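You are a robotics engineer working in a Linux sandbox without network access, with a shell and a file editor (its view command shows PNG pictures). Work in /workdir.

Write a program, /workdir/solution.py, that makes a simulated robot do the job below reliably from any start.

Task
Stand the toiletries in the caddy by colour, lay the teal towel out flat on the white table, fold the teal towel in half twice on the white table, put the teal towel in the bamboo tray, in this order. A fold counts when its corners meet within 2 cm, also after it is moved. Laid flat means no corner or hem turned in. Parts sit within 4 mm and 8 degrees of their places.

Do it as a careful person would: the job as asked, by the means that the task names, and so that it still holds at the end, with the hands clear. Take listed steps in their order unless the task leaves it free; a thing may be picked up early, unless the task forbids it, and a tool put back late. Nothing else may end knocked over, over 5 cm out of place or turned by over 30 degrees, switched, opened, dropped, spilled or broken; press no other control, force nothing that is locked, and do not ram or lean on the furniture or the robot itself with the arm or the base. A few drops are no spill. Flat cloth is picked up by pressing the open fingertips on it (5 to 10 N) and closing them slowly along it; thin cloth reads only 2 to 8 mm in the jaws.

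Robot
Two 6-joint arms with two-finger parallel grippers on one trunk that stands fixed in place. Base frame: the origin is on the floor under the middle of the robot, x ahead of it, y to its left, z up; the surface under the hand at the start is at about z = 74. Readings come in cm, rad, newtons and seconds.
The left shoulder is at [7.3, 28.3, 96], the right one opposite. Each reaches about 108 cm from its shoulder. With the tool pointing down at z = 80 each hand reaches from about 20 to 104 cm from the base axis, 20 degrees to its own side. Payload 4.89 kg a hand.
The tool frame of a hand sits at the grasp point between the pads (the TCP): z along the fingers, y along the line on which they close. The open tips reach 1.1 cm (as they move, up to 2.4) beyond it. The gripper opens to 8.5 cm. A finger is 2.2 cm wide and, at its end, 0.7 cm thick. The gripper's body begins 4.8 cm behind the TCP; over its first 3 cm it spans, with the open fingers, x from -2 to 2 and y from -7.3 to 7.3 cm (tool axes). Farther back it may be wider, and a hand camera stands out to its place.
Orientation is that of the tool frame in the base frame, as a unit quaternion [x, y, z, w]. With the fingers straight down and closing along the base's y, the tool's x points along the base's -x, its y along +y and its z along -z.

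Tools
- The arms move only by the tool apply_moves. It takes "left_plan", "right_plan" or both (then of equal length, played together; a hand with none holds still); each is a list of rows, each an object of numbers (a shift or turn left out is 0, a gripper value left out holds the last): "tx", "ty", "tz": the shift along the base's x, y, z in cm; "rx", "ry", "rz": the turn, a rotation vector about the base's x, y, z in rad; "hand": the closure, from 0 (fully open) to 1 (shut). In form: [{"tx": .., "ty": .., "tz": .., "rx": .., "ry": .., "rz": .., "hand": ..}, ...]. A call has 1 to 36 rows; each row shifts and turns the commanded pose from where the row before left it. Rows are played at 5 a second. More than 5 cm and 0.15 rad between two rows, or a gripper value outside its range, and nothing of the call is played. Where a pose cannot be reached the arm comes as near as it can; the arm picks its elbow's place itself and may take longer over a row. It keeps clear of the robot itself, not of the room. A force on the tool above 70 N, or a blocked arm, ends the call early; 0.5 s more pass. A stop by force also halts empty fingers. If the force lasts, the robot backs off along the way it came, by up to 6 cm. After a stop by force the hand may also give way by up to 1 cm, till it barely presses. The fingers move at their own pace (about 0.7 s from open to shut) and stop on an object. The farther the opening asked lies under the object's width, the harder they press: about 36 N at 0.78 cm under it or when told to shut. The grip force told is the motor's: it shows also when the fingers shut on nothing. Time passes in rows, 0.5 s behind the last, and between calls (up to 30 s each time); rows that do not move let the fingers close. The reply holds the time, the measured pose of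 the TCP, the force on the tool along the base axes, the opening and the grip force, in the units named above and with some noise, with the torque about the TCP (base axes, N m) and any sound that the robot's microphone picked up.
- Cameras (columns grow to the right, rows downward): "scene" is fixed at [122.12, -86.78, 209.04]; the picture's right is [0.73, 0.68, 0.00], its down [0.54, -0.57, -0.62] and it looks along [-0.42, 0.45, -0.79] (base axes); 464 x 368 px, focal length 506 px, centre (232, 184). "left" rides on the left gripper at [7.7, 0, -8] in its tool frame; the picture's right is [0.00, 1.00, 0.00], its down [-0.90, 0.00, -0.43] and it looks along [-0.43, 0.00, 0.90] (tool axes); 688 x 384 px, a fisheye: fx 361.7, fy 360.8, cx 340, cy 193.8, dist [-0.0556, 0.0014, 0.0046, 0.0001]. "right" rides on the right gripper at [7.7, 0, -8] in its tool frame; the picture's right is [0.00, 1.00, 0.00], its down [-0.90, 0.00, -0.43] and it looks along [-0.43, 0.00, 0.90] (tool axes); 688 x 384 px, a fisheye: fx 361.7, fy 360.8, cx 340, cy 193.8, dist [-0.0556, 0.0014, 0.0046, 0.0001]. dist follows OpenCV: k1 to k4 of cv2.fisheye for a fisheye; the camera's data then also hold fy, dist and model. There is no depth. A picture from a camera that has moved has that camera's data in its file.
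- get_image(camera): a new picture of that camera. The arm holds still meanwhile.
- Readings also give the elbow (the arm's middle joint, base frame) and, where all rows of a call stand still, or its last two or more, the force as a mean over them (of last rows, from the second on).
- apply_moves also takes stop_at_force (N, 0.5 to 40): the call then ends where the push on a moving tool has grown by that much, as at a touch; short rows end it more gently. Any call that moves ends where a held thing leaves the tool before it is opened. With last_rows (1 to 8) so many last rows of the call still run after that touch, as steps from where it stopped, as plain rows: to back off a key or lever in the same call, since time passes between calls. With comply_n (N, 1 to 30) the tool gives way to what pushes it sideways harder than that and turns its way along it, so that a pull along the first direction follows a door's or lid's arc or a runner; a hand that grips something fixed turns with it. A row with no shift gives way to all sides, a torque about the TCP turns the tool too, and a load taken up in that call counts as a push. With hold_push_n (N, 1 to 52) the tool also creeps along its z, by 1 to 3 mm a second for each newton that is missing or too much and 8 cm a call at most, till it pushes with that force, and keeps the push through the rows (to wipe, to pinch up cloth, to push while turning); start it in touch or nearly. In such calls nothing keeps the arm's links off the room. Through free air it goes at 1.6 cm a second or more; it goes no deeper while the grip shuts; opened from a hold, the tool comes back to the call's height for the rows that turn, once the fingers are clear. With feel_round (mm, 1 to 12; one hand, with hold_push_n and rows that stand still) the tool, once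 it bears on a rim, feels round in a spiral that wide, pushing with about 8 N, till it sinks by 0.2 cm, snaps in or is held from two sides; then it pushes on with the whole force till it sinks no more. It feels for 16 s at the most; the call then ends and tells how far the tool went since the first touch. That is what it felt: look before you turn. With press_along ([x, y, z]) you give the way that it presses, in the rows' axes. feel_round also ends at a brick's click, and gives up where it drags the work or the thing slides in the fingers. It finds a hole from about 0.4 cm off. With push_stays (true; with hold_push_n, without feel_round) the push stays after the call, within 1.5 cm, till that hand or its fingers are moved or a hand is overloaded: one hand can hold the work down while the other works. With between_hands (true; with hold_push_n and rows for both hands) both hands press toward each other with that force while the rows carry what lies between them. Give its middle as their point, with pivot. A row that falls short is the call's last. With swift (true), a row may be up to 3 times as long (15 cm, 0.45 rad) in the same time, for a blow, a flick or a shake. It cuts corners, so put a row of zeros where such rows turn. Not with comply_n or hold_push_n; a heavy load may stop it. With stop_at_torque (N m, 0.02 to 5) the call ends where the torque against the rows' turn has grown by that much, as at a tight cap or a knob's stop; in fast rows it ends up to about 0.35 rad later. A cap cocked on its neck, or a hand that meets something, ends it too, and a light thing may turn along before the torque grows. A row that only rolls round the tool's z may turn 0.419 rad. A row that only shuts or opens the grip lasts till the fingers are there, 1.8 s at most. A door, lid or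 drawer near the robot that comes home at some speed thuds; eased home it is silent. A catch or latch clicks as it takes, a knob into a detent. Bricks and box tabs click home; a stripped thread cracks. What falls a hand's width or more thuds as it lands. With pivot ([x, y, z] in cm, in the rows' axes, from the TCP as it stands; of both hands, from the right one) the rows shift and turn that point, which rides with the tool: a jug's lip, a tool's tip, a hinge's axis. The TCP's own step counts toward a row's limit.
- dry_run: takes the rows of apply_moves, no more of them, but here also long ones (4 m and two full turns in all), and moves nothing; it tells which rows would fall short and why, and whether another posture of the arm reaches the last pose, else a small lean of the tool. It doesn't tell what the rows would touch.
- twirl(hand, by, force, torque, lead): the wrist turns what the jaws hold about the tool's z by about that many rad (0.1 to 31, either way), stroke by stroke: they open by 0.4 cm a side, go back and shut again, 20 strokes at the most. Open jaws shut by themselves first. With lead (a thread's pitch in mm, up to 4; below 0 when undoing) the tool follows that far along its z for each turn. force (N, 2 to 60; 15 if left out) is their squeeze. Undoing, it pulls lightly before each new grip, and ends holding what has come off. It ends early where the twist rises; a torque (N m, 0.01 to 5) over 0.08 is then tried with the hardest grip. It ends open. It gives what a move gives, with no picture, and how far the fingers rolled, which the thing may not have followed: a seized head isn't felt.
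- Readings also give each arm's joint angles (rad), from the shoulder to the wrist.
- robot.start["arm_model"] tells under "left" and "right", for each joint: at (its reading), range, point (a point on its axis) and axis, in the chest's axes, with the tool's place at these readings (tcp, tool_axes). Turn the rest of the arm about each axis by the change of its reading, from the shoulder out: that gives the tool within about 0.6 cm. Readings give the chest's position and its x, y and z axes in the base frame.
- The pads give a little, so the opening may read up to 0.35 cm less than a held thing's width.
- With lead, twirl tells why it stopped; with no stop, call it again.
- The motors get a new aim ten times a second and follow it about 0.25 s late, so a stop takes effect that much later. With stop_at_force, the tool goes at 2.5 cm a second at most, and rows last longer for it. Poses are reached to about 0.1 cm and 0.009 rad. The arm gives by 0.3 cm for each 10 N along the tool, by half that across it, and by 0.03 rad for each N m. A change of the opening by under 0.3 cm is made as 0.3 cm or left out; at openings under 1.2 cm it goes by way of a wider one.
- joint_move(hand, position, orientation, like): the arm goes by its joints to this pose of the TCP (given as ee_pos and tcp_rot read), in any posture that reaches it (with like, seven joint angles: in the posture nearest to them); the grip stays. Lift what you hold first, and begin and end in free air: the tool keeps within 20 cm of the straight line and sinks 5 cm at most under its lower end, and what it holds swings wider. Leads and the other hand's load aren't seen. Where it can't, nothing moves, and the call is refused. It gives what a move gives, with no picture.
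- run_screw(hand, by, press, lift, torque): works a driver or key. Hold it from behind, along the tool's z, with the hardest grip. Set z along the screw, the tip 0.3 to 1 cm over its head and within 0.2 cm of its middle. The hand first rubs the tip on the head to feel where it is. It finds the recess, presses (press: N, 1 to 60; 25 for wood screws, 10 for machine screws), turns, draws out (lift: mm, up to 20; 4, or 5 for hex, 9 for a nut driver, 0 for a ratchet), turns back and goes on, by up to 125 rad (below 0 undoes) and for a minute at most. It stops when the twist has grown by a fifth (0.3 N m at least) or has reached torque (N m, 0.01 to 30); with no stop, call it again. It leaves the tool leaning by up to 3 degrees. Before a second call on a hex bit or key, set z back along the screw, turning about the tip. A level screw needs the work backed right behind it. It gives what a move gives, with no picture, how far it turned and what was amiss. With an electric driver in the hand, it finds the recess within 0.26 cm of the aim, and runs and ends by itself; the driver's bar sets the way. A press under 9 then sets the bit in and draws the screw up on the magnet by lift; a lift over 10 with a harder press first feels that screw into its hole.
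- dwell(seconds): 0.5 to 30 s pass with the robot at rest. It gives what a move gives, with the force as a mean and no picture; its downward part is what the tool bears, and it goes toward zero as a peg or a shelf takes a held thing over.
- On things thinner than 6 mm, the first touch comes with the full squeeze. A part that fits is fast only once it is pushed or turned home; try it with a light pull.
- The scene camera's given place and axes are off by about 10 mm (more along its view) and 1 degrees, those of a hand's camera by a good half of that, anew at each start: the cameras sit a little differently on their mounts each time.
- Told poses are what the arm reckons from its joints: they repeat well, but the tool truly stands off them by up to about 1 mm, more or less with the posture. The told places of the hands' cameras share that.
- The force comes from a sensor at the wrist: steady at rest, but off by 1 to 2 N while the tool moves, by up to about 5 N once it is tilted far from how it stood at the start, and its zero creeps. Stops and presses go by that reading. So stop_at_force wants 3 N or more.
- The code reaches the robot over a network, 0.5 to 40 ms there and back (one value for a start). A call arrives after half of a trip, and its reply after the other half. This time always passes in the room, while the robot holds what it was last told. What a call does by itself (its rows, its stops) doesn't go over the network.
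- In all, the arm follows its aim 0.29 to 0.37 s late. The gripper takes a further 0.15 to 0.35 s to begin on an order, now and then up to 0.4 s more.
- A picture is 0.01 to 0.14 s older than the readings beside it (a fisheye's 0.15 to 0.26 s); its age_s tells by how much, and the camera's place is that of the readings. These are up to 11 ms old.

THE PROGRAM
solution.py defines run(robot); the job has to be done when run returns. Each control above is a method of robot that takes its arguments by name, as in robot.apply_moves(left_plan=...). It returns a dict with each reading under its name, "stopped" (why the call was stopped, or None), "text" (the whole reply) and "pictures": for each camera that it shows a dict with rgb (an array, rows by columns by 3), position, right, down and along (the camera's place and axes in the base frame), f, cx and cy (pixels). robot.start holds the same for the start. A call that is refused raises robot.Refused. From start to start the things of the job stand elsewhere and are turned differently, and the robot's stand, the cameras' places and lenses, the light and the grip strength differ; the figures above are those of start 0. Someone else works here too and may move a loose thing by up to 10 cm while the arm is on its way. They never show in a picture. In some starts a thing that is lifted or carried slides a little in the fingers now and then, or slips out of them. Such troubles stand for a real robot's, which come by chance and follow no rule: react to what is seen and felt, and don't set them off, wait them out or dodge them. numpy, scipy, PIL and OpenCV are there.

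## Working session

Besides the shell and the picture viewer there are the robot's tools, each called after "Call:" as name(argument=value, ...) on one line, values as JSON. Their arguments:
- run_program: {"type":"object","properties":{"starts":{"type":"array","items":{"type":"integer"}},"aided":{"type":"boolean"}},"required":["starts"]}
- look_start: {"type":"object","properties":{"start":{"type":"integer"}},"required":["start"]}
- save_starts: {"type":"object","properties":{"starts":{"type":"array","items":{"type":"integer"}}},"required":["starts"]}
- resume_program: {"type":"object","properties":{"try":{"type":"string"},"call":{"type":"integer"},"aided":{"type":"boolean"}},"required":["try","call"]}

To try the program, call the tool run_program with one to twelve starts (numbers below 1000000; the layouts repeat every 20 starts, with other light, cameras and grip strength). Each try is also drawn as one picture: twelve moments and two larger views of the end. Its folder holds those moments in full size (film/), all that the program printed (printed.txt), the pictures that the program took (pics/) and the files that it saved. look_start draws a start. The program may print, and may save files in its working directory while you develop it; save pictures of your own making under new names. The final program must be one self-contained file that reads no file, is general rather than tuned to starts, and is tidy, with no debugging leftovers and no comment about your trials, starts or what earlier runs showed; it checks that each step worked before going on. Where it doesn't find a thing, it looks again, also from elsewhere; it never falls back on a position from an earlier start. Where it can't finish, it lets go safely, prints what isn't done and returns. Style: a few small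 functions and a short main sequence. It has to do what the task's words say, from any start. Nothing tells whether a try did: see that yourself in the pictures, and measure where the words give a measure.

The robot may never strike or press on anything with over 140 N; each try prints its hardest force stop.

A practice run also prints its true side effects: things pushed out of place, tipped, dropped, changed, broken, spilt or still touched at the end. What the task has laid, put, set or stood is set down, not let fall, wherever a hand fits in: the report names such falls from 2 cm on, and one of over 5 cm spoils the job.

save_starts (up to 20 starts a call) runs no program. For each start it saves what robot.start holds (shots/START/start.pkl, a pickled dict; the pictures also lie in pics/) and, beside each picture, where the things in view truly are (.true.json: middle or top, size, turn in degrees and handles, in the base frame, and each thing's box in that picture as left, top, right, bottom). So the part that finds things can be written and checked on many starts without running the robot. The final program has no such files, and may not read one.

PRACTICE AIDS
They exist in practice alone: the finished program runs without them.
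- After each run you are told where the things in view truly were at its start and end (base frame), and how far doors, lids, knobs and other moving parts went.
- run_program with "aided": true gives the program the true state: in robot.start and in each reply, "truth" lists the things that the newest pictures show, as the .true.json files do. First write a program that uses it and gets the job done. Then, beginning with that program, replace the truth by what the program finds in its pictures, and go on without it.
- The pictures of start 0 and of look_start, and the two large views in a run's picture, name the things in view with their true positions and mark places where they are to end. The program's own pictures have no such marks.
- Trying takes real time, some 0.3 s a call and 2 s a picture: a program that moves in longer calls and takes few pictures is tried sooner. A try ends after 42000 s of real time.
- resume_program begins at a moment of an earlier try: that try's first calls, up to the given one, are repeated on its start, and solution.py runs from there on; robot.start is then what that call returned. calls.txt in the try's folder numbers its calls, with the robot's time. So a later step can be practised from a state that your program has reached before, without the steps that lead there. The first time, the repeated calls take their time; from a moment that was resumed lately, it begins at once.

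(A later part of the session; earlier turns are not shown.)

```bash
cd /workdir && ls src dev && wc -l src/*.py && cat src/a_core.py src/b_move.py
```

```text
dev:
an5.py
an6.py
an7.py
base0.py
br.sh
build.sh
caddies.py
cal.pkl
cam.py
core_tmp.py
data.py
dbg.py
fold8.py
head.py
kin.py
lib.py
m.png
m1.png
main_items.py
main_r1.py
main_r2.py
main_r3.py
main_x1.py
main_x2.py
main_x3.py
main_x4.py
main_x5.py
main_x6.py
main_x7.py
mkres.py
mkres2.py
mont.py
near.py
pv.py
q.py
res.py
sc0.png
sc1.png
sc2.png
sc3.png
src_011
src_013
src_015
t_5.py
t_6.py
t_7.py
t_8.py
t_9.py
t_c.py
t_c2.py
t_cal.py
t_collect.py
t_d.py
t_e.py
t_e2.py
t_f.py
t_i.py
t_l.py
t_m.py
t_o.py
t_p.py
t_r.py
t_s.py
t_w.py
tops.py
vw.py
x0.py

src:
a_core.py
b_move.py
c_view.py
d_find.py
e_items.py
f_towel.py
g_cloth.py
h_fold.py
  206 src/a_core.py
  173 src/b_move.py
  199 src/c_view.py
  186 src/d_find.py
  337 src/e_items.py
  116 src/f_towel.py
  249 src/g_cloth.py
   80 src/h_fold.py
 1546 total
"""Stand the toiletries in the caddy, spread the towel, fold it twice and put it in the tray.

Lengths are in cm and angles in rad, in the base frame. A hand's pose is (x, y, z, yaw, pitch, roll):
the point between the shut fingertips, the turn about the vertical, the lean about the line on which
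the fingers close, and the slope of that line. The hand's camera is on the side opposite to the yaw's
direction. A positive pitch swings the fingertips toward that side, a positive roll to the yaw's left.
"""
import contextlib
import itertools

import cv2
import numpy as np
from scipy import ndimage, optimize
from scipy.spatial.transform import Rotation

LEFT, RIGHT = "left", "right"
BOTH = (LEFT, RIGHT)
SIDE = {LEFT: 1, RIGHT: -1}
TIP = 2.4            # the shut fingertips, beyond the TCP
OPEN = 8.5
LOOK_DOWN = 0.44     # the pitch at which a hand's camera looks straight down
TABLE_Z = 74.0
CRUISE_Z = 91.0      # fingertips at this height pass over all that stands on the table
WALL_GAP = 6.5       # how far the arms may reach past the table's left edge, toward the wall
UP = np.array([0.0, 0.0, 1.0])


class Trouble(Exception):
    """A step that could not be done."""


# ---------------------------------------------------------------- geometry

def unit(angle):
    return np.stack([np.cos(angle), np.sin(angle)], -1)


def heading(v):
    v = np.asarray(v)
    return np.arctan2(v[..., 1], v[..., 0])


def wrap(angle, period=2 * np.pi):
    return (angle + period / 2) % period - period / 2


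def norm(v):
    return np.linalg.norm(v, axis=-1)


def lifted(xy, z):
    """Points of the plane, put at height z."""
    xy = np.asarray(xy, float)
    return np.concatenate([xy, np.broadcast_to(np.asarray(z, float)[..., None], xy.shape[:-1] + (1,))], -1)


def turned(xy, angle):
    c, s = np.cos(angle), np.sin(angle)
    return np.asarray(xy, float) @ np.array([[c, s], [-s, c]])


def grid(low, high, cell):
    lines = (np.arange(*line) for line in zip(low, high, np.broadcast_to(cell, 2)))
    return np.stack(np.meshgrid(*lines, indexing="ij"), -1)


def tool_axes(pose):
    """The tool's x, y and z axes as the columns of a matrix, for one pose or many."""
    pose = np.asarray(pose, float)
    yaw, pitch, roll = pose[..., 3], pose[..., 4:5], pose[..., 5:6]
    back, left = lifted(-unit(yaw), 0), lifted(unit(yaw + np.pi / 2), 0)
    down, closing = np.sin(roll) * left - np.cos(roll) * UP, np.cos(roll) * left + np.sin(roll) * UP
    return np.stack([np.cos(pitch) * back - np.sin(pitch) * down, closing, np.sin(pitch) * back + np.cos(pitch) * down], -1)


def posed(xy, z=0.0, yaw=0.0, pitch=0.0, roll=0.0):
    """One pose or many, or a change of pose, from its parts."""
    return np.stack(np.broadcast_arrays(*np.moveaxis(np.asarray(xy, float), -1, 0), z, yaw, pitch, roll), -1)


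def raised(pose, by):
    return pose + posed([0, 0], by)


def at_height(pose, z):
    pose = np.array(pose, float)
    pose[..., 2] = z
    return pose


def sampled(ways, step, turn=0.13):
    """Cut the hands' lines of poses into equally many steps, none longer than step and turn."""
    ways = np.array(ways, float)
    parts = [ways[:, :1]]
    for a, b in zip(ways.swapaxes(0, 1), ways.swapaxes(0, 1)[1:]):
        count = max(norm((b - a)[:, :3]).max() / step, norm((b - a)[:, 3:]).max() / turn)
        parts.append(np.linspace(a, b, int(np.ceil(count)) + 1, axis=1)[:, 1:])
    return np.concatenate(parts, 1)


# ---------------------------------------------------------------- the robot's shape

def set_back(width):
    """How far the fingertips, at this opening, stay behind where they are when shut."""
    return 1.3 * (width / OPEN) ** 2.5


def hand_balls(width):
    """Balls (x, y, z, radius; tool axes, from the shut fingertips) that fill the hand."""
    half, back = width / 2, set_back(width)
    finger = [(x, half + 0.35, -back - z, 0.45) for x in (-0.7, 0.7) for z in (0.45, 1.6, 2.8)]
    finger += [(0, half + 0.9, -back - 4.2, 1.3), (0, half + 2.0, -back - 5.4, 1.4),
               (0, 0.3 * width + 3.2, -7.8, 1.9), (0, 0.2 * width + 3.6, -10.0, 1.9)]
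    body = [(0, 0, -9.2, 2.0), (0, 0, -12.5, 3.9), (0, 0, -16.5, 4.0), (-4.5, 0, -12.3, 2.5), (8.2, 0, -11.6, 2.2)]
    return np.array(finger + [(x, -y, z, r) for x, y, z, r in finger] + body)


def arm_shape(hand, poses, width):
    """For each pose: the balls of hand and forearm, those of upper arm and base, and the reach to spare."""
    poses = np.atleast_2d(np.asarray(poses, float))
    axes, side, upper, fore = tool_axes(poses), SIDE[hand], 42.5, 39.2
    base, z = np.array([6.0, 42.0 * side, 96.0]), axes[:, :, 2]
    wrist = poses[:, :3] - 26.6 * z
    swing = heading(wrist - base) + side * np.arcsin(np.minimum(13.4 / norm((wrist - base)[:, :2]), 1))
    ahead, across = lifted(unit(swing), 0), lifted(unit(swing + np.pi / 2), 0)
    link = np.cross(z, across)
    link /= norm(link)[:, None] + 1e-9
    knuckle = wrist - 10 * link
    out, rise = ((knuckle - base) * ahead).sum(1), knuckle[:, 2] - base[2]
    span = np.hypot(out, rise)
    slope = np.arctan2(rise, out) + np.arccos(np.clip((upper ** 2 + span ** 2 - fore ** 2) / (2 * upper * span), -1, 1))
    elbow = base + upper * (np.cos(slope)[:, None] * ahead + np.sin(slope)[:, None] * UP)
    twist = np.arctan2((np.cross(-link, axes[:, :, 0]) * -z).sum(1), (-link * axes[:, :, 0]).sum(1))
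    twist = poses[:, 3] - swing + wrap(twist - poses[:, 3] + swing)
    spare = np.min([upper + fore - 1.5 - span, span - 14, out - 6, 20 * (2.9 - np.abs(twist)),
                    20 * (0.9 - np.abs((z * across).sum(1)))], 0)
    inward = -side * across
    end = knuckle - 12.7 * inward
    own = hand_balls(width)
    moving = [(wrist + 6 * z, 4.0), (wrist, 4.4), (wrist - 2 * z, 4.4), (wrist - 5 * link, 4.0), (knuckle, 4.4),
              (knuckle - 2 * link, 4.4), (end + 6 * inward, 4.0), (end - 1.2 * inward, 4.6)]
    moving += [(end + share * (elbow + 0.7 * inward - end), 4.6) for share in (0.18, 0.36, 0.54, 0.72)]
    fixed = [(base + 13.8 * inward + share * (elbow - base), radius)
             for share, radius in ((0, 7.3), (0.2, 5.6), (0.4, 5.4), (0.6, 5.4), (0.8, 5.6), (1, 7.3))]
    fixed += [(elbow + 0.7 * inward, 6.2), (base + 0 * elbow, 7.3), (base - 10 * UP + 0 * elbow, 7.6)]
    moving, fixed = (np.stack([lifted(p, r) for p, r in balls], 1) for balls in (moving, fixed))
    placed = lifted(poses[:, None, :3] + np.einsum("nij,kj->nki", axes, own[:, :3]), own[:, 3])
    return np.concatenate([placed, moving], 1), fixed, spare


def ball_gap(a, b):
    """The least gap between two sets of balls, for each pose."""
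    gaps = norm(a[:, :, None, :3] - b[:, None, :, :3]) - a[:, :, None, 3] - b[:, None, :, 3]
    return gaps.min((1, 2))


def arms_gap(left, right, width=OPEN):
    """The gap between the two arms, for each pair of poses."""
    a, b = (np.concatenate(arm_shape(hand, poses, width)[:2], 1) for hand, poses in zip(BOTH, (left, right)))
    coarse = a[0, :, 3] > 1
    return ball_gap(a[:, coarse], b[:, coarse])


class Room:
    """The table with the wall and fence beside it, and what stands on it as posts: x, y, radius, top."""

    def __init__(self):
        self.low, self.high = np.array([20.0, -70.0]), np.array([90.0, 49.0])
        self.posts, self.items = {}, {}
        self.caddy = self.tray = None

    def ground(self, xy):
        return TRAY_FLOOR if in_box(xy, self.tray, TRAY_SIZE) else TABLE_Z

    def post_gap(self, balls, but=()):
        gaps = np.full(balls.shape[:2], 10.0)
        for posts in (p for name, p in self.posts.items() if name not in but and len(p)):
            reach = np.ptp(posts[:, :2], axis=0) / 2 + posts[:, 2].max() + 10
            near = (np.abs(balls[..., :2] - posts[:, :2].mean(0)) < reach).all(-1)
            near &= balls[..., 2] - balls[..., 3] < posts[:, 3].max() + 5
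            aside = norm(balls[near][:, None, :2] - posts[:, :2]) - posts[:, 2]
            above = balls[near][:, None, 2] - posts[:, 3]
            gap = np.hypot(np.maximum(aside, 0), np.maximum(above, 0)) + np.minimum(np.maximum(aside, above), 0)
            gaps[near] = np.minimum(gaps[near], gap.min(1) - balls[near][:, 3])
        return gaps.min(1)

    def free_gap(self, xy):
        """How far these points of the table are from its edges and from all that stands on it."""
        cells = grid(self.low - 1, self.high + 1.1, 1.0)
        posts = np.vstack(list(self.posts.values()))
        gaps = np.minimum((norm(cells[..., None, :] - posts[:, :2]) - posts[:, 2]).min(-1),
                          np.minimum(cells - self.low, self.high - cells).min(-1))
        return ndimage.map_coordinates(gaps, np.moveaxis(xy - cells[0, 0], -1, 0), order=1, mode="nearest")

    def clearance(self, hand, poses, width=OPEN, but=()):
        """For each pose, how far the arm stays from touching anything or running out of reach."""
        moving, fixed, spare = arm_shape(hand, poses, width)
        every = np.concatenate([moving, fixed], 1)
        x, y, z, r = np.moveaxis(every, -1, 0)
        beam = np.hypot(np.maximum(x - 17, 0), np.maximum(z - 80, 0)) - r
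        mast = np.hypot(x - 3, y) - 4 - r
        coarse = moving[:, moving[0, :, 3] > 1]
        gaps = [spare, self.post_gap(moving[:, :-4], but), ball_gap(coarse[:, :-6], fixed) + 1,
                (self.high[1] + WALL_GAP - y - r).min(1), (self.high[0] - 1 - x - r).min(1),
                beam[:, :-2].min(1), mast.min(1), (coarse[..., 2] - coarse[..., 3]).min(1) - TABLE_Z]
        return np.min(gaps, 0)


# ---------------------------------------------------------------- moving the arms

def closure(width):
    return float(np.clip(1 - width / OPEN, 0, 1))


class Arms:
    """Moves the hands between poses, clear of the room, and takes their pictures."""

    def __init__(self, robot, room):
        self.robot, self.room = robot, room
        self.pose, self.mount = ({hand: np.zeros(6) for hand in BOTH} for _ in range(2))
        self.aim = {}
        self.note(robot.start, BOTH)

    def note(self, reply, hands):
        """Take the hands' poses from a reply; their aim lies deeper by what the arm gives."""
        self.reply = reply
        for hand in hands:
            tcp, axes = np.array(reply[hand + "_ee_pos"]), Rotation.from_quat(reply[hand + "_tcp_rot"]).as_matrix()
            yaw = self.pose[hand][3] + wrap(heading(axes[:, 1]) - np.pi / 2 - self.pose[hand][3])
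            self.pose[hand] = np.r_[tcp + TIP * axes[:, 2], yaw, np.arctan2(axes[2, 0], -axes[2, 2]), np.arcsin(axes[2, 1])]
            if hand in self.aim and np.abs(self.aim[hand][1] - axes).max() < 0.02:
                axes = self.aim[hand][1]
            push = self.force(hand)[2]
            self.aim[hand] = tcp - 0.03 * push * (push > 3) * UP, axes

    def force(self, hand):
        return np.array(self.reply[hand + "_force"])

    def width(self, hand):
        return self.reply[hand + "_gripper_width"]

    def rows(self, hand, path):
        rows, (tcp, axes) = [], self.aim[hand]
        for pose in path:
            new_axes = tool_axes(pose)
            new_tcp = pose[:3] - TIP * new_axes[:, 2]
            change = np.r_[new_tcp - tcp, Rotation.from_matrix(new_axes @ axes.T).as_rotvec()]
            rows.append(dict(zip(("tx", "ty", "tz", "rx", "ry", "rz"), change.tolist())))
            tcp, axes = new_tcp, new_axes
        return rows, (tcp, axes)

    def play(self, paths, widths=(), **options):
        """One call, with a row for each pose of the paths; its first rows ask for these openings."""
        plans = {}
        for hand, path in paths.items():
            plans[hand + "_plan"], self.aim[hand] = self.rows(hand, path)
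            self.pose[hand] = path[-1]
            for row, width in zip(plans[hand + "_plan"], widths):
                row["hand"] = closure(width)
        self.note(self.robot.apply_moves(**plans, **options), list(paths))

    def move(self, ways, step=4.2, width=None, persist=True, **options):
        """Take each hand along its line of poses, both in step. Returns why that ended early, if it did.

        With persist, the hands go on even if what they hold slips out.
        """
        hands = list(ways)
        paths = sampled([np.vstack([self.pose[hand], ways[hand]]) for hand in hands], step)[:, 1:]
        while paths.size:
            count = min(paths.shape[1], 36)
            self.play(dict(zip(hands, paths[:, :count])), [] if width is None else [width], **options)
            now, stopped = np.array([self.pose[hand] for hand in hands])[:, None], self.reply["stopped"]
            apart = norm((paths[:, :count] - now) * [1, 1, 1, 10, 10, 10]).max(0)
            if stopped and persist and "left the tool" in stopped:
                count = apart.argmin()
            elif stopped or apart[-1] > 2.5:
                return stopped or "the arm fell short"
            paths = paths[:, count:]
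            if paths.size:
                paths = sampled(np.concatenate([now, paths], 1), step * 1.01)[:, 1:]
        return None

    def grip(self, hands, widths, slide=(0, 0), **options):
        """Step the fingers through these openings, one to a row, sliding by so much for each cm they part."""
        shifts = np.outer(np.diff(widths, prepend=widths[0]), slide).tolist()
        rows = [{"hand": closure(width), "tx": x, "ty": y} for width, (x, y) in zip(widths, shifts)]
        self.note(self.robot.apply_moves(**{hand + "_plan": rows for hand in hands}, **options), hands)

    def clearance(self, ways, width=OPEN, others=None, ends=0):
        """The least gap on the ways of one hand or both: to each other and, but for so many legs at the ends, to the room."""
        both = {**(others or self.pose), **dict(zip(ways, sampled(list(ways.values()), 4.0, 0.25)))}
        paths = sampled([way[ends:len(way) - ends] for way in ways.values()], 4.0, 0.25)
        paths = paths[:, min(ends, paths.shape[1] - 1):]
        return min(arms_gap(both[LEFT], both[RIGHT], width).min() - 0.5,
                   *(self.room.clearance(hand, path, width).min() for hand, path in zip(ways, paths)))

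    def reaches(self, ways):
        """Whether the robot itself finds that it can follow these ways."""
        paths = sampled([np.vstack([self.pose[hand], way]) for hand, way in ways.items()], 15, 0.8)[:, 1:37]
        plans = {hand + "_plan": self.rows(hand, path)[0] for hand, path in zip(ways, paths)}
        with contextlib.suppress(self.robot.Refused):
            text = self.robot.dry_run(**plans)["text"]  #D
            if "fall short" in text: log("   dry", text[:200])  #D
            return "fall short" not in text  #D
            return "fall short" not in self.robot.dry_run(**plans)["text"]
        return False

    def routes(self, goals, floor):
        """Ways to the goals, up to floor, over and down: the straight one, then ever wider detours.

        Where both hands go, one may wait for the other, or get out from under it before it rises.
        """
        chance = np.random.default_rng(0)
        for detour in np.linspace(0, 1, 250) ** 0.3:
            ways = {}
            for hand, goal in goals.items():
                first, last = (at_height(pose, max(pose[2], floor)) for pose in (self.pose[hand], goal))
                if len(goals) > 1 and detour * chance.random() > 0.4:
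                    first = self.pose[hand]
                via = first + np.clip(np.c_[[1, 2]] / 3 + detour * chance.normal(0, 0.5), 0, 1) * (last - first)
                hub = chance.normal([50, 24 * SIDE[hand], first[2]], 10)
                via[:, :3] += detour * chance.random() * (hub - via[:, :3])
                via[:, 2] = np.maximum(via[:, 2], min(first[2], last[2]))
                ways[hand] = np.vstack([self.pose[hand], first, via, last, goal])
            yield ways

    def part(self, width):
        """Shift both hands a little, level, to where the arms have more room."""
        steps = np.r_[7 * unit(np.arange(8) * np.pi / 4), [[0, 0]]]
        options = [{hand: self.pose[hand] + posed([0.3 * step, step]) for hand, step in zip(BOTH, pair)}
                   for pair in itertools.product(steps, repeat=2)]
        options.sort(key=lambda ways: -self.clearance(ways, width))
        if ways := next(filter(self.reaches, options[:6]), None):
            self.move(ways, step=2.0)

    def travel(self, goals, floor=CRUISE_Z, width=None, step=4.2):
        """Take hands to their goals by the first way that is well clear, or else by the clearest."""
        shape = max(width or 0, *(self.width(hand) for hand in goals))
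        if len(goals) > 1 and arms_gap(self.pose[LEFT], self.pose[RIGHT], shape)[0] < 1.5:
            self.part(shape)
        straight, narrow = next(self.routes(goals, floor)), []
        at_start, at_goal = (self.clearance({hand: straight[hand][part] for hand in goals}, shape, ends=1) - 0.2
                             for part in ([0, 1, 1], [-2, -2, -1]))
        for ways in self.routes(goals, floor):
            gap = self.clearance(ways, shape, ends=1)
            if gap > min(max(at_start, 0.3), max(at_goal, -1), 2) and self.reaches(ways):
                break
            narrow += [(-gap, ways)] if gap > -0.5 else []
        else:
            ways = next((ways for _, ways in sorted(narrow, key=lambda way: way[0])[:4] if self.reaches(ways)), None)
        stopped = self.move(ways, step, width) if ways else "there is no clear way for the hands"
        if stopped:
            raise Trouble(stopped)

    def look(self, camera, wait=0.6):
        """A picture, taken once the arms have come to rest."""
        self.reply = self.robot.dwell(seconds=wait)
        picture = self.robot.get_image(camera=camera)["pictures"][camera]
        return View(picture, self.mount.get(camera))

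    def inspect(self, hand, point, distance, yaw=0.0, pitch=LOOK_DOWN, floor=CRUISE_Z - 4):
        """A picture of this point, from the clear pose that is most like the one asked for."""
        changes = sorted(itertools.product(np.arange(-3, 3.1, 0.25), (0, -0.2, 0.2, -0.4, 0.4, -0.6), (0, 4, 8)),
                         key=lambda change: np.abs(change) @ [1, 3, 0.15])
        poses = np.array([view_pose(point, distance + more, yaw + turn, pitch + lean) for turn, lean, more in changes])
        clear = (self.room.clearance(hand, poses) > 1.5) & (poses[:, 2] > floor)
        clear &= arms_gap(*(poses if h == hand else self.pose[h] for h in BOTH)) > 4
        for pose in poses[clear][:20:4]:
            with contextlib.suppress(Trouble):
                self.travel({hand: pose}, floor)
                break
        return self.look(hand)


def view_pose(point, distance, yaw, pitch=LOOK_DOWN):
    """The pose from which a hand's camera has this point a little above the middle of its picture."""
    axes = tool_axes(posed([0, 0], 0, yaw, pitch))
    camera = point - distance * axes @ [-0.33, 0, 0.944]
    return np.r_[camera - axes @ [7.7, 0, -8 - TIP], yaw, pitch, 0]
```

```bash
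cd /workdir && cat src/f_towel.py src/g_cloth.py src/h_fold.py
```

```text
# ---------------------------------------------------------------- seeing the towel

TOWEL = np.array([27.5, 41.0])
THICKNESS = 0.55
CELL = 0.2
WATCHING = {LEFT: posed([52, 17], 114, 0, 0.35), RIGHT: posed([66, -17], 112, 0, 0.2)}


def table_view(arms, camera, view=None):
    """A picture in which all that the other arm and the tall things cover counts as not seen."""
    view = view or arms.look(camera)
    posts = np.vstack(list(arms.room.posts.values()))
    posts = posts[posts[:, 3] > TABLE_Z + 3]
    balls = [np.c_[posts[:, :2], TABLE_Z + share * (posts[:, 3] - TABLE_Z - posts[:, 2] / 2), posts[:, 2] * 1.2]
             for share in (0.4, 0.6, 0.8, 1)]
    balls += [part[0] + [0, 0, 0, 1.5] for hand in BOTH
              for part in arm_shape(hand, arms.pose[hand], OPEN)[hand == camera:2]]
    for *middle, radius in np.vstack(balls):
        if (middle - view.position) @ view.axes[2] > 0:
            size = 1.1 * view.picture["f"] * radius / norm(middle - view.position)
            cv2.circle(view.clear, view.project(middle).astype(int).tolist(), int(size) + 1, 0, -1)
    return view


class Cloth:
    """The towel as it shows from above: the cells that it covers, its outline (anticlockwise) and its corners."""

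    def __init__(self, room, views, z):
        self.origin, self.z = room.low - 5, z
        points = lifted(grid(self.origin, room.high + 5, CELL), z)
        votes = weights = best = 0
        for view in views:
            rays = view.position - points
            sight = view.sample(view.clear, points) * rays[..., 2] / norm(rays)
            weight = sight ** 6 / norm(rays) ** 2
            votes, weights = votes + weight * view.sample(view.colour("teal"), points), weights + weight
            best = np.maximum(best, sight)
        covered = ndimage.gaussian_filter(votes / (weights + 1e-12), 1) > 0.5
        covered = cv2.morphologyEx(covered.astype(np.uint8), cv2.MORPH_OPEN, np.ones((3, 3)))
        lines = cv2.findContours(covered, cv2.RETR_EXTERNAL, cv2.CHAIN_APPROX_NONE)[0]
        line = max(lines, key=cv2.contourArea, default=np.zeros((1, 1, 2), np.int32))
        self.area = cv2.contourArea(line) * CELL ** 2
        self.mask = cv2.drawContours(0 * covered, [line], 0, 1, -1)
        self.sight = ndimage.minimum_filter(best, 9)[line[:, 0, 1], line[:, 0, 0]]
        self.outline = ndimage.gaussian_filter1d(self.origin + CELL * line[:, 0, ::-1], 1, axis=0, mode="wrap")
        self.middle = self.origin + CELL * np.argwhere(self.mask).mean(0)
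        back, ahead = (np.roll(self.outline, steps, 0) - self.outline for steps in (14, -14))
        self.angles = (heading(back) - heading(ahead)) % (2 * np.pi)
        self.inward = unit(heading(ahead) + self.angles / 2)
        self.corners = np.nonzero((self.angles == ndimage.minimum_filter1d(self.angles, 25, mode="wrap"))
                                  & (self.angles < 2.4))[0]

    def between(self, first, last):
        """The outline from one of its points on to another."""
        return np.roll(self.outline, -first, 0)[:(last - first) % len(self.outline) + 1]

    def bulge(self, first, last):
        """How far the outline strays from the straight line between two of its points."""
        part = self.between(first, last) - self.outline[first]
        return np.abs(turned(part, -heading(part[-1]))[:, 1]).max()

    def rectangle(self):
        """The four corners, if the outline has just four straight sides that meet squarely; else None."""
        four = np.sort(sorted(self.corners, key=lambda k: self.angles[k])[:4])
        if len(four) < 4 or max(self.bulge(a, b) for a, b in zip(four, np.roll(four, -1))) > 1.3:
            return None
        corners = self.outline[four] - 0.25 * self.inward[four]
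        directions = heading(np.roll(corners, -1, 0) - corners)
        square = np.abs(wrap(directions - np.roll(directions, 1) - np.pi / 2)).max() < 0.16
        return corners if square and np.abs(self.angles[four] - np.pi / 2).max() < 0.45 else None

    def box(self, toward):
        """The towel's corners, or else those of the least box round it: the two that lie this way first, anticlockwise."""
        corners = self.rectangle()
        if corners is None:
            corners = cv2.boxPoints(cv2.minAreaRect(self.outline.astype(np.float32))).astype(float)
        corners = corners[np.argsort(heading(corners - self.middle))]
        return np.roll(corners, -np.argmax(np.sin(heading(np.roll(corners, -1, 0) - corners) - toward)), 0)

    def drift(self, view, xy):
        """How far the cloth round xy lies from where it was seen, and the area that does not match even so."""
        first = np.round((xy - self.origin) / CELL).astype(int)
        points = self.origin + CELL * (first + grid([-60, -60], [61, 61], 1))
        seen = evidence([view], "teal", lifted(points, self.z)).astype(np.float32)
        known = np.pad(self.mask, 68)[first[0]:first[0] + 137, first[1]:first[1] + 137]
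        fits = cv2.matchTemplate(2 * known.astype(np.float32) - 1, seen, cv2.TM_CCORR)
        shifts = -CELL * grid([-8, -8], [9, 9], 1)
        misses = (np.abs(seen).sum() - fits) / 2 * CELL ** 2 + 0.8 * norm(shifts)
        return shifts.reshape(-1, 2)[misses.argmin()], misses.min()


def see_towel(arms):
    """Look the table over from above, till the whole outline of the towel has been seen steeply."""
    room = arms.room
    arms.travel(WATCHING)
    arms.grip(BOTH, [OPEN])
    views = [table_view(arms, hand) for hand in BOTH]
    spots = list(room.low + TABLE_SIZE * [[0.25, 0.25], [0.25, 0.7], [0.7, 0.25], [0.7, 0.7]])
    for _ in range(7):
        cloth = Cloth(room, views, TABLE_Z + 1)
        log("   cloth", len(views), round(cloth.area), round(cloth.sight.min(), 2))  #D
        if cloth.area > 100 and cloth.sight.min() > 0.75:
            break
        spot = cloth.outline[cloth.sight.argmin()] if cloth.area > 100 or not spots else spots.pop(0)
        hand = LEFT if spot[1] > 0 else RIGHT
        views.append(table_view(arms, hand, arms.inspect(hand, lifted(spot, TABLE_Z), 42 + len(views), 0, 0.3)))
    if cloth.area < 100:
        raise Trouble("the towel is not to be seen")
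    layers = min(TOWEL.prod() / cloth.area, 4)
    return Cloth(room, views, room.ground(cloth.middle) + 0.1 + layers * THICKNESS / 2)


def sides(corners):
    return norm(np.roll(corners, -1, 0) - corners)


# ---------------------------------------------------------------- holding cloth

PINCH = 4.6          # the opening with which the fingertips are set on the cloth
LOW = TABLE_Z + 0.9  # fingertips that hold cloth just off the table
HOVER = TABLE_Z + 9
ARMS_APART = 0.5
SCOOP_ROLL = 0.35


def way_gaps(arms, hand, ways, width):
    """The least clearance along each of many ways."""
    return arms.room.clearance(hand, ways.reshape(-1, 6), width).reshape(ways.shape[:2]).min(1)


def variants(xy, heights, yaw, rolls=0.0):
    """Ways that take the fingertips through these places, with the hand turned by half turns and leaning."""
    return np.array([posed(xy, heights, flipped, pitch, rolls * np.cos(flipped - yaw))
                     for flipped in wrap(yaw, np.pi) + np.array([0, np.pi, -np.pi]) for pitch in (0, 0.15, -0.15, 0.3, -0.3)])


def assign(arms, grips, width, choices=BOTH):
    """All clear ways to give each grip, an array of ways to choose from, a hand and one of them; best first."""
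    found = []
    for hands in itertools.permutations(choices, len(grips)):
        short = []
        for hand, ways in zip(hands, grips):
            gaps = np.minimum(way_gaps(arms, hand, ways, width), 2.0)
            costs = 4 * np.abs(ways[:, 0, 4]) + 0.15 * np.abs(ways[:, :, 3]).max(1)
            costs += 0.004 * norm(ways[:, :, :2] - [20, 42 * SIDE[hand]]).max(1)
            short.append([(gaps[k], costs[k], ways[k]) for k in np.argsort(costs) if gaps[k] > 0.3])
        for choice in itertools.product(*short):
            gaps, costs, ways = zip(*choice)
            ways = dict(zip(hands, ways))
            gap = min(*gaps, arms_gap(*(ways.get(hand, ASIDE[hand]) for hand in BOTH), width).min() - ARMS_APART)
            found += [(sum(costs) - gap, ways)] if gap > 0.3 else []
    return [ways for _, ways in sorted(found, key=lambda entry: entry[0])]


def touch(arms, cloth, poses, opening):
    """Set the open fingertips on the cloth, if it still lies as it was seen. Returns whether it did."""
    arms.travel({hand: at_height(poses[hand], HOVER) if hand in poses else ASIDE[hand] for hand in BOTH},
                floor=HOVER + 3, width=opening)
    drifts = [cloth.drift(table_view(arms, hand), pose[:2]) for hand, pose in poses.items()]
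    log("   drift", [(d[0].round(1).tolist(), round(d[1])) for d in drifts])  #D
    if max(miss for _, miss in drifts) > (25 if cloth.area > 450 else 50):
        return False
    for (hand, pose), (shift, _) in zip(poses.items(), drifts):
        arms.move({hand: [at_height(pose + posed(shift), HOVER - 2)]})
        arms.move({hand: [at_height(pose + posed(shift), TABLE_Z + 0.4 - set_back(opening))]}, step=0.3, stop_at_force=5)
    return True


def pinch(arms, cloth, poses):
    """Press the open fingertips on the cloth and close them slowly along it. Returns whether all then hold it."""
    hands = list(poses)
    if not touch(arms, cloth, poses, PINCH):
        return False
    arms.grip(hands, [PINCH] * 3 + list(np.linspace(PINCH, 0, 10)) + [0], hold_push_n=7, press_along=[0, 0, -1])
    log("   pinch", [(hand, round(arms.pose[hand][2], 1), arms.width(hand)) for hand in hands])  #D
    if not arms.reply["stopped"]:
        arms.move({hand: [raised(arms.pose[hand], 1.5)] for hand in hands}, step=0.8)
        if holds_cloth(arms, hands):
            return True
    release(arms, hands, PINCH, (0, 0))
    return False


def pinned(pin, widths, rolls):
    """For these openings and rolls, the poses that keep the upper fingertip where the rolled pose pin is."""
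    poses = posed(pin[:2], *pin[2:5], np.sign(pin[5]) * rolls)
    axes, widths = tool_axes(poses), np.asarray(widths)[..., None]
    poses[..., :3] += set_back(widths) * axes[..., 2] - np.sign(pin[5]) * widths / 2 * axes[..., 1]
    return poses


def scoop(arms, cloth, pins, depth, gap):
    """Take all layers at an edge: one fingertip pins them so deep inside it, the other closes along the table.

    Returns whether the cloth still lay as it was seen.
    """
    opening, paths = depth + 1.0, {}
    firsts = {hand: pinned(pin, opening, 0.03) for hand, pin in pins.items()}
    if not touch(arms, cloth, firsts, opening):
        return False
    widths = np.r_[opening, np.linspace(opening, gap, int(3 * (opening - gap)) + 1), gap]
    for hand, pin in pins.items():
        pin, spans = pin + (arms.pose[hand] - firsts[hand]) * [1, 1, 1, 0, 0, 0], np.maximum(widths, 1.0)
        thickness = pin[2] - arms.room.ground(pin[:2]) - 1.1 * abs(pin[4]) - 0.22
        log("   stack", thickness, arms.force(hand))  #D
        paths[hand] = pinned(raised(pin, -0.1), spans, np.clip(thickness / (spans + 0.7), 0.03, SCOOP_ROLL))
    arms.move({hand: path[:1] for hand, path in paths.items()})
    arms.play(paths, widths[1:])
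    return True


def holds_cloth(arms, hands):
    return all(0.12 < arms.width(hand) < 3 for hand in hands)


def release(arms, hands, opening=PINCH, smooth=None):
    """Open and rise. To smooth the pinched fold out, the fingertips bear on it as they part and slide this way."""
    widths = list(np.linspace(1.2, opening + 0.6, int(opening) + 2))
    if smooth is not None:
        arms.grip(hands, [0] * 4 + widths, smooth, hold_push_n=3, press_along=[0, 0, -1])
    arms.grip(hands, widths if smooth is None else widths[-1:])
    arms.move({hand: way_out(arms.pose[hand]) for hand in hands}, step=2.0)


def way_out(pose):
    """Back along the fingers, then up, the roll undone."""
    back = np.r_[-tool_axes(pose)[:, 2], 0, 0, 0]
    return [pose + back, pose + 2 * back, pose + 3.5 * back, (pose + 3.5 * back) * [1, 1, 1, 1, 1, 0] + posed([0, 0], 5.5)]


def stretch(arms, most=2.5):
    """Draw the hands apart till the cloth between them is taut."""
    apart = posed(unit(heading(arms.pose[LEFT] - arms.pose[RIGHT])))
    span = norm((arms.pose[LEFT] - arms.pose[RIGHT])[:2])  #D
    arms.move({hand: [arms.pose[hand] + most * SIDE[hand] * apart] for hand in BOTH}, step=0.12, stop_at_force=4)
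    log("   stretch", span, norm((arms.pose[LEFT] - arms.pose[RIGHT])[:2]), (arms.force(RIGHT) - arms.force(LEFT)) @ apart[:3] / 2)  #D


# ---------------------------------------------------------------- laying the towel out

GOING = np.array([0, 1 / 3, 2 / 3, 1, 1, 1, 1, 1])   # at each pose of a way: the share of the way to its start,
DRAWN = np.array([0, 0, 0, 0, 0.1, 0.4, 0.75, 1])    # and that of drawing the cloth out from there


def free_stretches(room, hang, breadth, extras):
    """Rows of start, direction, length and merit, for drawing hanging cloth out by one of extras more than it hangs."""
    starts = grid(room.low + 3, room.high, 2.5).reshape(-1, 2)
    starts = starts[(room.free_gap(starts) > 4) & (starts[:, 0] < 85) & (np.abs(starts[:, 1]) < 40)]
    angles, found = np.arange(-np.pi, np.pi, np.pi / 12), []
    for extra in extras:
        swept = grid([-1, -0.5], [hang + extra + 4.1, 0.51], np.array([(hang + extra + 5) / 10, 1 / 8]))
        swept = np.array([turned(swept.reshape(-1, 2) * [1, breadth], angle) for angle in angles])
        gaps = room.free_gap(starts[:, None, None] + swept).min(2)
        i, j = np.nonzero(gaps > 1)
        middles = starts[i] + (extra + hang / 2) * unit(angles[j])
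        merit = np.minimum(gaps[i, j], 4) + 0.1 * extra - 0.08 * norm(middles - [56, -3])
        found.append(np.c_[starts[i], angles[j], np.full(len(i), hang + extra), merit])
    return np.vstack(found)


def drawing_ways(poses, options, heights, rolls):
    """Ways, by option and hand, that lift the cloth, bring it over the start, turning as one, and draw it out.

    The fingertips go through these heights, and trail by these rolls.
    """
    here, starts, turns = poses[:, :2].mean(0), options[:, None, :2], GOING * options[:, 5:]
    pulls = options[:, 3:4] * unit(options[:, 2])
    middles = here + GOING[:, None] * (starts - here) + DRAWN[:, None] * pulls[:, None]
    ways = [posed(middles + norm(pose[:2] - here) * unit(heading(pose[:2] - here) + turns), heights, pose[3] + turns,
                  pose[4], rolls * np.sin(pose[3] + options[:, 5:] - options[:, 2:3])) for pose in poses]
    return np.stack(ways, 1)


def plan_drawing(arms, poses, options, facing, period, rolls, heights):
    """The ways for the best of these stretches that the hands can follow from their poses, or None.

    Without turning, the hands would have to draw toward facing, give or take period.
    """
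    room, hands = arms.room, list(poses)
    leaning = 0.6 * (GOING - DRAWN) * (not np.any(rolls))
    turns = wrap(options[:, 2] - facing, period)
    options = np.c_[options, turns][np.argsort(0.5 * np.abs(turns) - options[:, 4])][:4000]
    best = -np.inf, None
    for first in range(0, len(options), 100):
        ways = drawing_ways(np.array(list(poses.values())), options[first:first + 100], heights, rolls)
        under = np.linspace(ways[:, 0, 1:3, :2], ways[:, -1, 1:3, :2], 5, axis=1).reshape(len(ways), 10, 2)
        clear = room.post_gap(lifted(lifted(under, TABLE_Z + 7), 3)) > 1
        for k, hand in enumerate(hands):
            leans = np.array([ways[:, k] + posed([0, 0], pitch=sense * leaning) for sense in (0, 1, -1)])
            gaps = np.minimum(way_gaps(arms, hand, np.concatenate(leans), 1).reshape(3, -1), [[2], [1.9], [1.9]])
            ways[:, k] = leans[gaps.argmax(0), np.arange(len(ways))]
            clear &= gaps.max(0) > 1
        for way in ways[clear][:8]:
            gap = arms.clearance(dict(zip(hands, way)), 1, ASIDE)
            best = max(best, (gap - first / 500, dict(zip(hands, way))), key=lambda plan: plan[0]) if gap > 0.3 else best
            if best[0] > 0.9 - first / 250:
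                return best[1]
    return best[1]


def holds_to_try(cloth, let_go_at, tries):
    """Where to take the towel up next, best first: the corners, the length that will hang, and its breadth.

    Best is a straight edge as long as one of the towel's own, by both of its ends. Failing that, the two
    ends of a diagonal, or else a single tip: from either, the towel falls open further.
    """
    found = []
    doubt = {k: 3 * max(cloth.angles[k] - 1.75, 0) + 1.5 * max(1.3 - cloth.angles[k], 0)
             + 1.5 * (norm(let_go_at - cloth.outline[k]) < 7).any() for k in cloth.corners}
    for a, b in itertools.permutations(cloth.corners, 2):
        length, bulge = norm(cloth.outline[a] - cloth.outline[b]), cloth.bulge(a, b)
        for edge, other in (TOWEL, TOWEL[::-1]):
            if -3.5 < length - edge < 1.5 and bulge < 3 and cloth.area > 380:
                found.append((10 - doubt[a] - doubt[b] - bulge - 0.6 * abs(length - edge), (a, b), other - 3, edge))
        if a < b and length > norm(TOWEL) - 5 and tries % 4 != 3:
            found.append((4.5 - 0.5 * (doubt[a] + doubt[b]) - 0.3 * abs(length - norm(TOWEL)), (a, b), 24, length))
    for k in cloth.corners:
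        far = norm(let_go_at - cloth.outline[k]).min() if len(let_go_at) else norm(cloth.outline[k] - cloth.middle)
        found.append((0.03 * far - 1 - 0.5 * abs(cloth.angles[k] - 1.5), (k,), norm(TOWEL) - 3, 18))
    log("   holds", [(round(float(f[0]), 1), [cloth.outline[k].round(0).tolist() for k in f[1]]) for f in sorted(found, reverse=True)[:4]])  #D
    return [hold[1:] for hold in sorted(found, reverse=True)]


def plan_lay(arms, points, yaw, options, facing, period, rolls, heights):
    """The ways by plan_drawing for hands that pinch the cloth at these points, or None."""
    for ways in assign(arms, [variants(xy, (LOW, HOVER, heights[0]), yaw) for xy in points], PINCH)[:4]:
        ways = plan_drawing(arms, {hand: way[0] for hand, way in ways.items()}, options, facing, period, rolls, heights)
        log("   plan", np.round(points, 1).tolist(), ways and {h: w[[0, 3, -1]].round(1).tolist() for h, w in ways.items()}, ways and round(arms.clearance(ways, 1, ASIDE), 1))  #D
        if ways:
            return ways
    return None


def drawn_toward(ways):
    way = next(iter(ways.values()))
    return heading(way[-1] - way[3])


def draw_out(arms, ways):
    """Lift the held cloth till it hangs still, taut between the hands, and draw it out along the ways."""
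    arms.move({hand: way[:4] for hand, way in ways.items()}, step=2.5)
    if len(ways) == 2 and holds_cloth(arms, ways):
        stretch(arms)
    arms.robot.dwell(seconds=1.5)
    DEBUG(arms, "up", list(ways))  #D
    arms.move({hand: way[4:] + posed((arms.pose[hand] - way[3])[:2]) for hand, way in ways.items()}, step=1.8)
    DEBUG(arms, "down", list(ways))  #D


def spread(arms, cloth, let_go_at, tries):
    """Take the towel up and draw it out over the table once. Returns where the hands let go of it."""
    for corners, hang, breadth in holds_to_try(cloth, let_go_at, tries):
        points = [cloth.outline[k] + (1.9 + max(1.5 - cloth.angles[k], 0)) * cloth.inward[k] for k in corners]
        yaw = heading(points[1] - points[0] if len(points) == 2 else cloth.inward[corners[0]])
        facing, period = yaw - np.pi / 2 * (len(points) - 1), 2 * np.pi if breadth in TOWEL else np.pi
        heights = LOW + np.interp(GOING + DRAWN, [0, 1, 2], [12, hang + 1.5, 0])
        options = free_stretches(arms.room, hang, breadth, (10, 5, 1))
        if ways := plan_lay(arms, points, yaw, options, facing, period, 0, heights):
            if pinch(arms, cloth, {hand: way[0] for hand, way in ways.items()}):
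                draw_out(arms, ways)
                release(arms, list(ways), PINCH, 0.6 * unit(drawn_toward(ways)))
            return np.array([arms.pose[hand][:2] for hand in ways])
    raise Trouble("there is no way to take the towel up")


# ---------------------------------------------------------------- folding the towel

Q = dict(shift1=0.45, skew=0.2, pre=0.0, slant=0.0, d2=4.0, gap2=1.2, shift2=0.8, inset2=2.6, open2=3.8, d3=7.0, gap3=0.0, aside=2.5, roll3=0.5)  #D


def fold_once(arms, cloth):
    """Lift the flat towel by its middle and lay it down double. Returns the way in which its crease then lies."""
    corners = cloth.box(0)
    a, b, c, d = corners if sides(corners)[0] < sides(corners)[1] else np.roll(corners, 1, 0)
    ends, across = [(a + d) / 2, (b + c) / 2], heading(b + c - a - d)
    points, hang = [ends[0] + 1.8 * unit(across), ends[1] - 1.8 * unit(across)], (TOWEL[1] - PINCH) / 2 + 0.5
    for extra in (9, 5):
        options = free_stretches(arms.room, hang, TOWEL[0], [extra])
        options[:, 4] -= 0.15 * norm(options[:, :2] + (extra + hang / 2) * unit(options[:, 2]) - [56, -3])
        options[:, 4] += 2 * np.abs(np.sin(options[:, 2]))
        heights = TABLE_Z + np.r_[[hang + 3] * 4, np.minimum(hang, 2.2 + 0.75 * (1 - DRAWN[4:]) * (hang + extra))]
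        rolls = Q['pre'] * GOING + (0.8 - Q['pre']) * DRAWN ** 2
        if ways := plan_lay(arms, points, across, options, across - np.pi / 2, np.pi, rolls, heights):
            break
    else:
        raise Trouble("there is no room for the first fold")
    ahead = drawn_toward(ways) + ways[LEFT][0, 3] - ways[LEFT][3, 3]
    poses = {hand: way[0] + posed((Q['skew'] * np.sin(heading(way[0, :2] - cloth.middle) - ahead) - Q['shift1']) * unit(ahead))
             for hand, way in ways.items()}
    for hand, way in ways.items():  #D
        way += posed(np.outer(DRAWN, Q['slant'] * unit(drawn_toward(ways) + np.pi / 2)))  #D
    TRACK(1, cloth.middle, ahead, drawn_toward(ways))  #D
    if pinch(arms, cloth, poses):
        draw_out(arms, ways)
        release(arms, BOTH, 3.8)
    return drawn_toward(ways)


def fold_twice(arms, cloth, crease):
    """Take one end of the doubled towel and lay it over on the other."""
    a, b, c, d = cloth.box(crease + np.pi / 2)
    depth, along, over = Q['d2'], unit(heading(b - a)), unit(heading(c + d - a - b))
    shares = np.array([0, 0.03, 0.25, 0.45, 0.55, 0.75, 0.9, 1])
    lines = [(first + aside + depth * over, last + aside - (depth - Q['shift2']) * over)
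             for first, last, aside in ((a, d, 2.8 * along), (b, c, -Q['inset2'] * along))]
    heights = LOW + np.array([0, 2.1, 6.3, 8.7, 8.9, 5.6, 3.2, 1.5]) + 0.9 * np.minimum(shares, 1 - shares) * 2 * (4 - depth)
    for roll in (0.8, 0.65, 0.5):
        rolls = np.interp(shares, [0, 0.5, 1], [-SCOOP_ROLL, 0.1, roll])
        grips = [variants(p + np.outer(shares, q - p), heights, heading(over) + np.pi / 2, rolls) for p, q in lines]
        for ways in assign(arms, grips, 4.0)[:1]:
            TRACK(2, cloth.middle, heading(over), roll)  #D
            if scoop(arms, cloth, {hand: way[0] for hand, way in ways.items()}, depth, Q['gap2']):
                DEBUG(arms, "pinched", list(ways)[::-1])  #D
                arms.move({hand: way[1:] for hand, way in ways.items()}, step=1.6)
                DEBUG(arms, "down", list(ways)[::-1])  #D
                release(arms, BOTH, Q['open2'])
            return
    raise Trouble("there is no room for the second fold")


def put_in_tray(arms, cloth, crease):
    """Take the folded towel by its hems, let it hang and lay it in the tray. Returns the way of its first crease."""
    room, depth, extra = arms.room, Q['d3'], 3.0
    a, b, c, d = cloth.box(crease + np.pi)
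    ahead, length = heading(a + b - c - d), norm(a + b - c - d) / 2
    pin, hang = (a + b) / 2 + turned([-depth, Q['aside']], ahead), length - depth + 0.3
    options = np.array([[*room.tray[:2] + turned([0.8 - length / 2 - extra, Q['aside']], way), wrap(way), hang + extra, 0]
                        for way in (room.tray[2], room.tray[2] + np.pi)])
    heights = TRAY_FLOOR + np.r_[[hang + 5] * 4, hang + 0.5, 2.2 + 0.95 * (1 - DRAWN[5:]) * (hang + extra)]
    lifting = pin - np.outer([0, 0, 4, hang - 3], unit(ahead)), [LOW, LOW + 1.2, LOW + 7, heights[0]]
    for lifts in assign(arms, [variants(*lifting, ahead + np.pi / 2, SCOOP_ROLL * np.array([0.2, 1, 1, 0.6]))], OPEN, [RIGHT]):
        lift = lifts[RIGHT]
        if ways := plan_drawing(arms, {RIGHT: lift[-1]}, options, ahead, 2 * np.pi, 0.2 + (Q['roll3'] - 0.2) * DRAWN ** 2, heights):
            TRACK(3, cloth.middle, 0, lift[0, 4])  #D
            if not scoop(arms, cloth, {RIGHT: lift[0]}, depth, Q['gap3']):
                return crease
            DEBUG(arms, "pinched", [RIGHT])  #D
            TRACK(4, cloth.middle, drawn_toward(ways) - ahead, 0)  #D
            arms.move({RIGHT: lift[1:]}, step=2.0)
            draw_out(arms, ways)
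            release(arms, [RIGHT], 3.8)
            return drawn_toward(ways) + np.pi
    raise Trouble("there is no way to take the towel to the tray")
```

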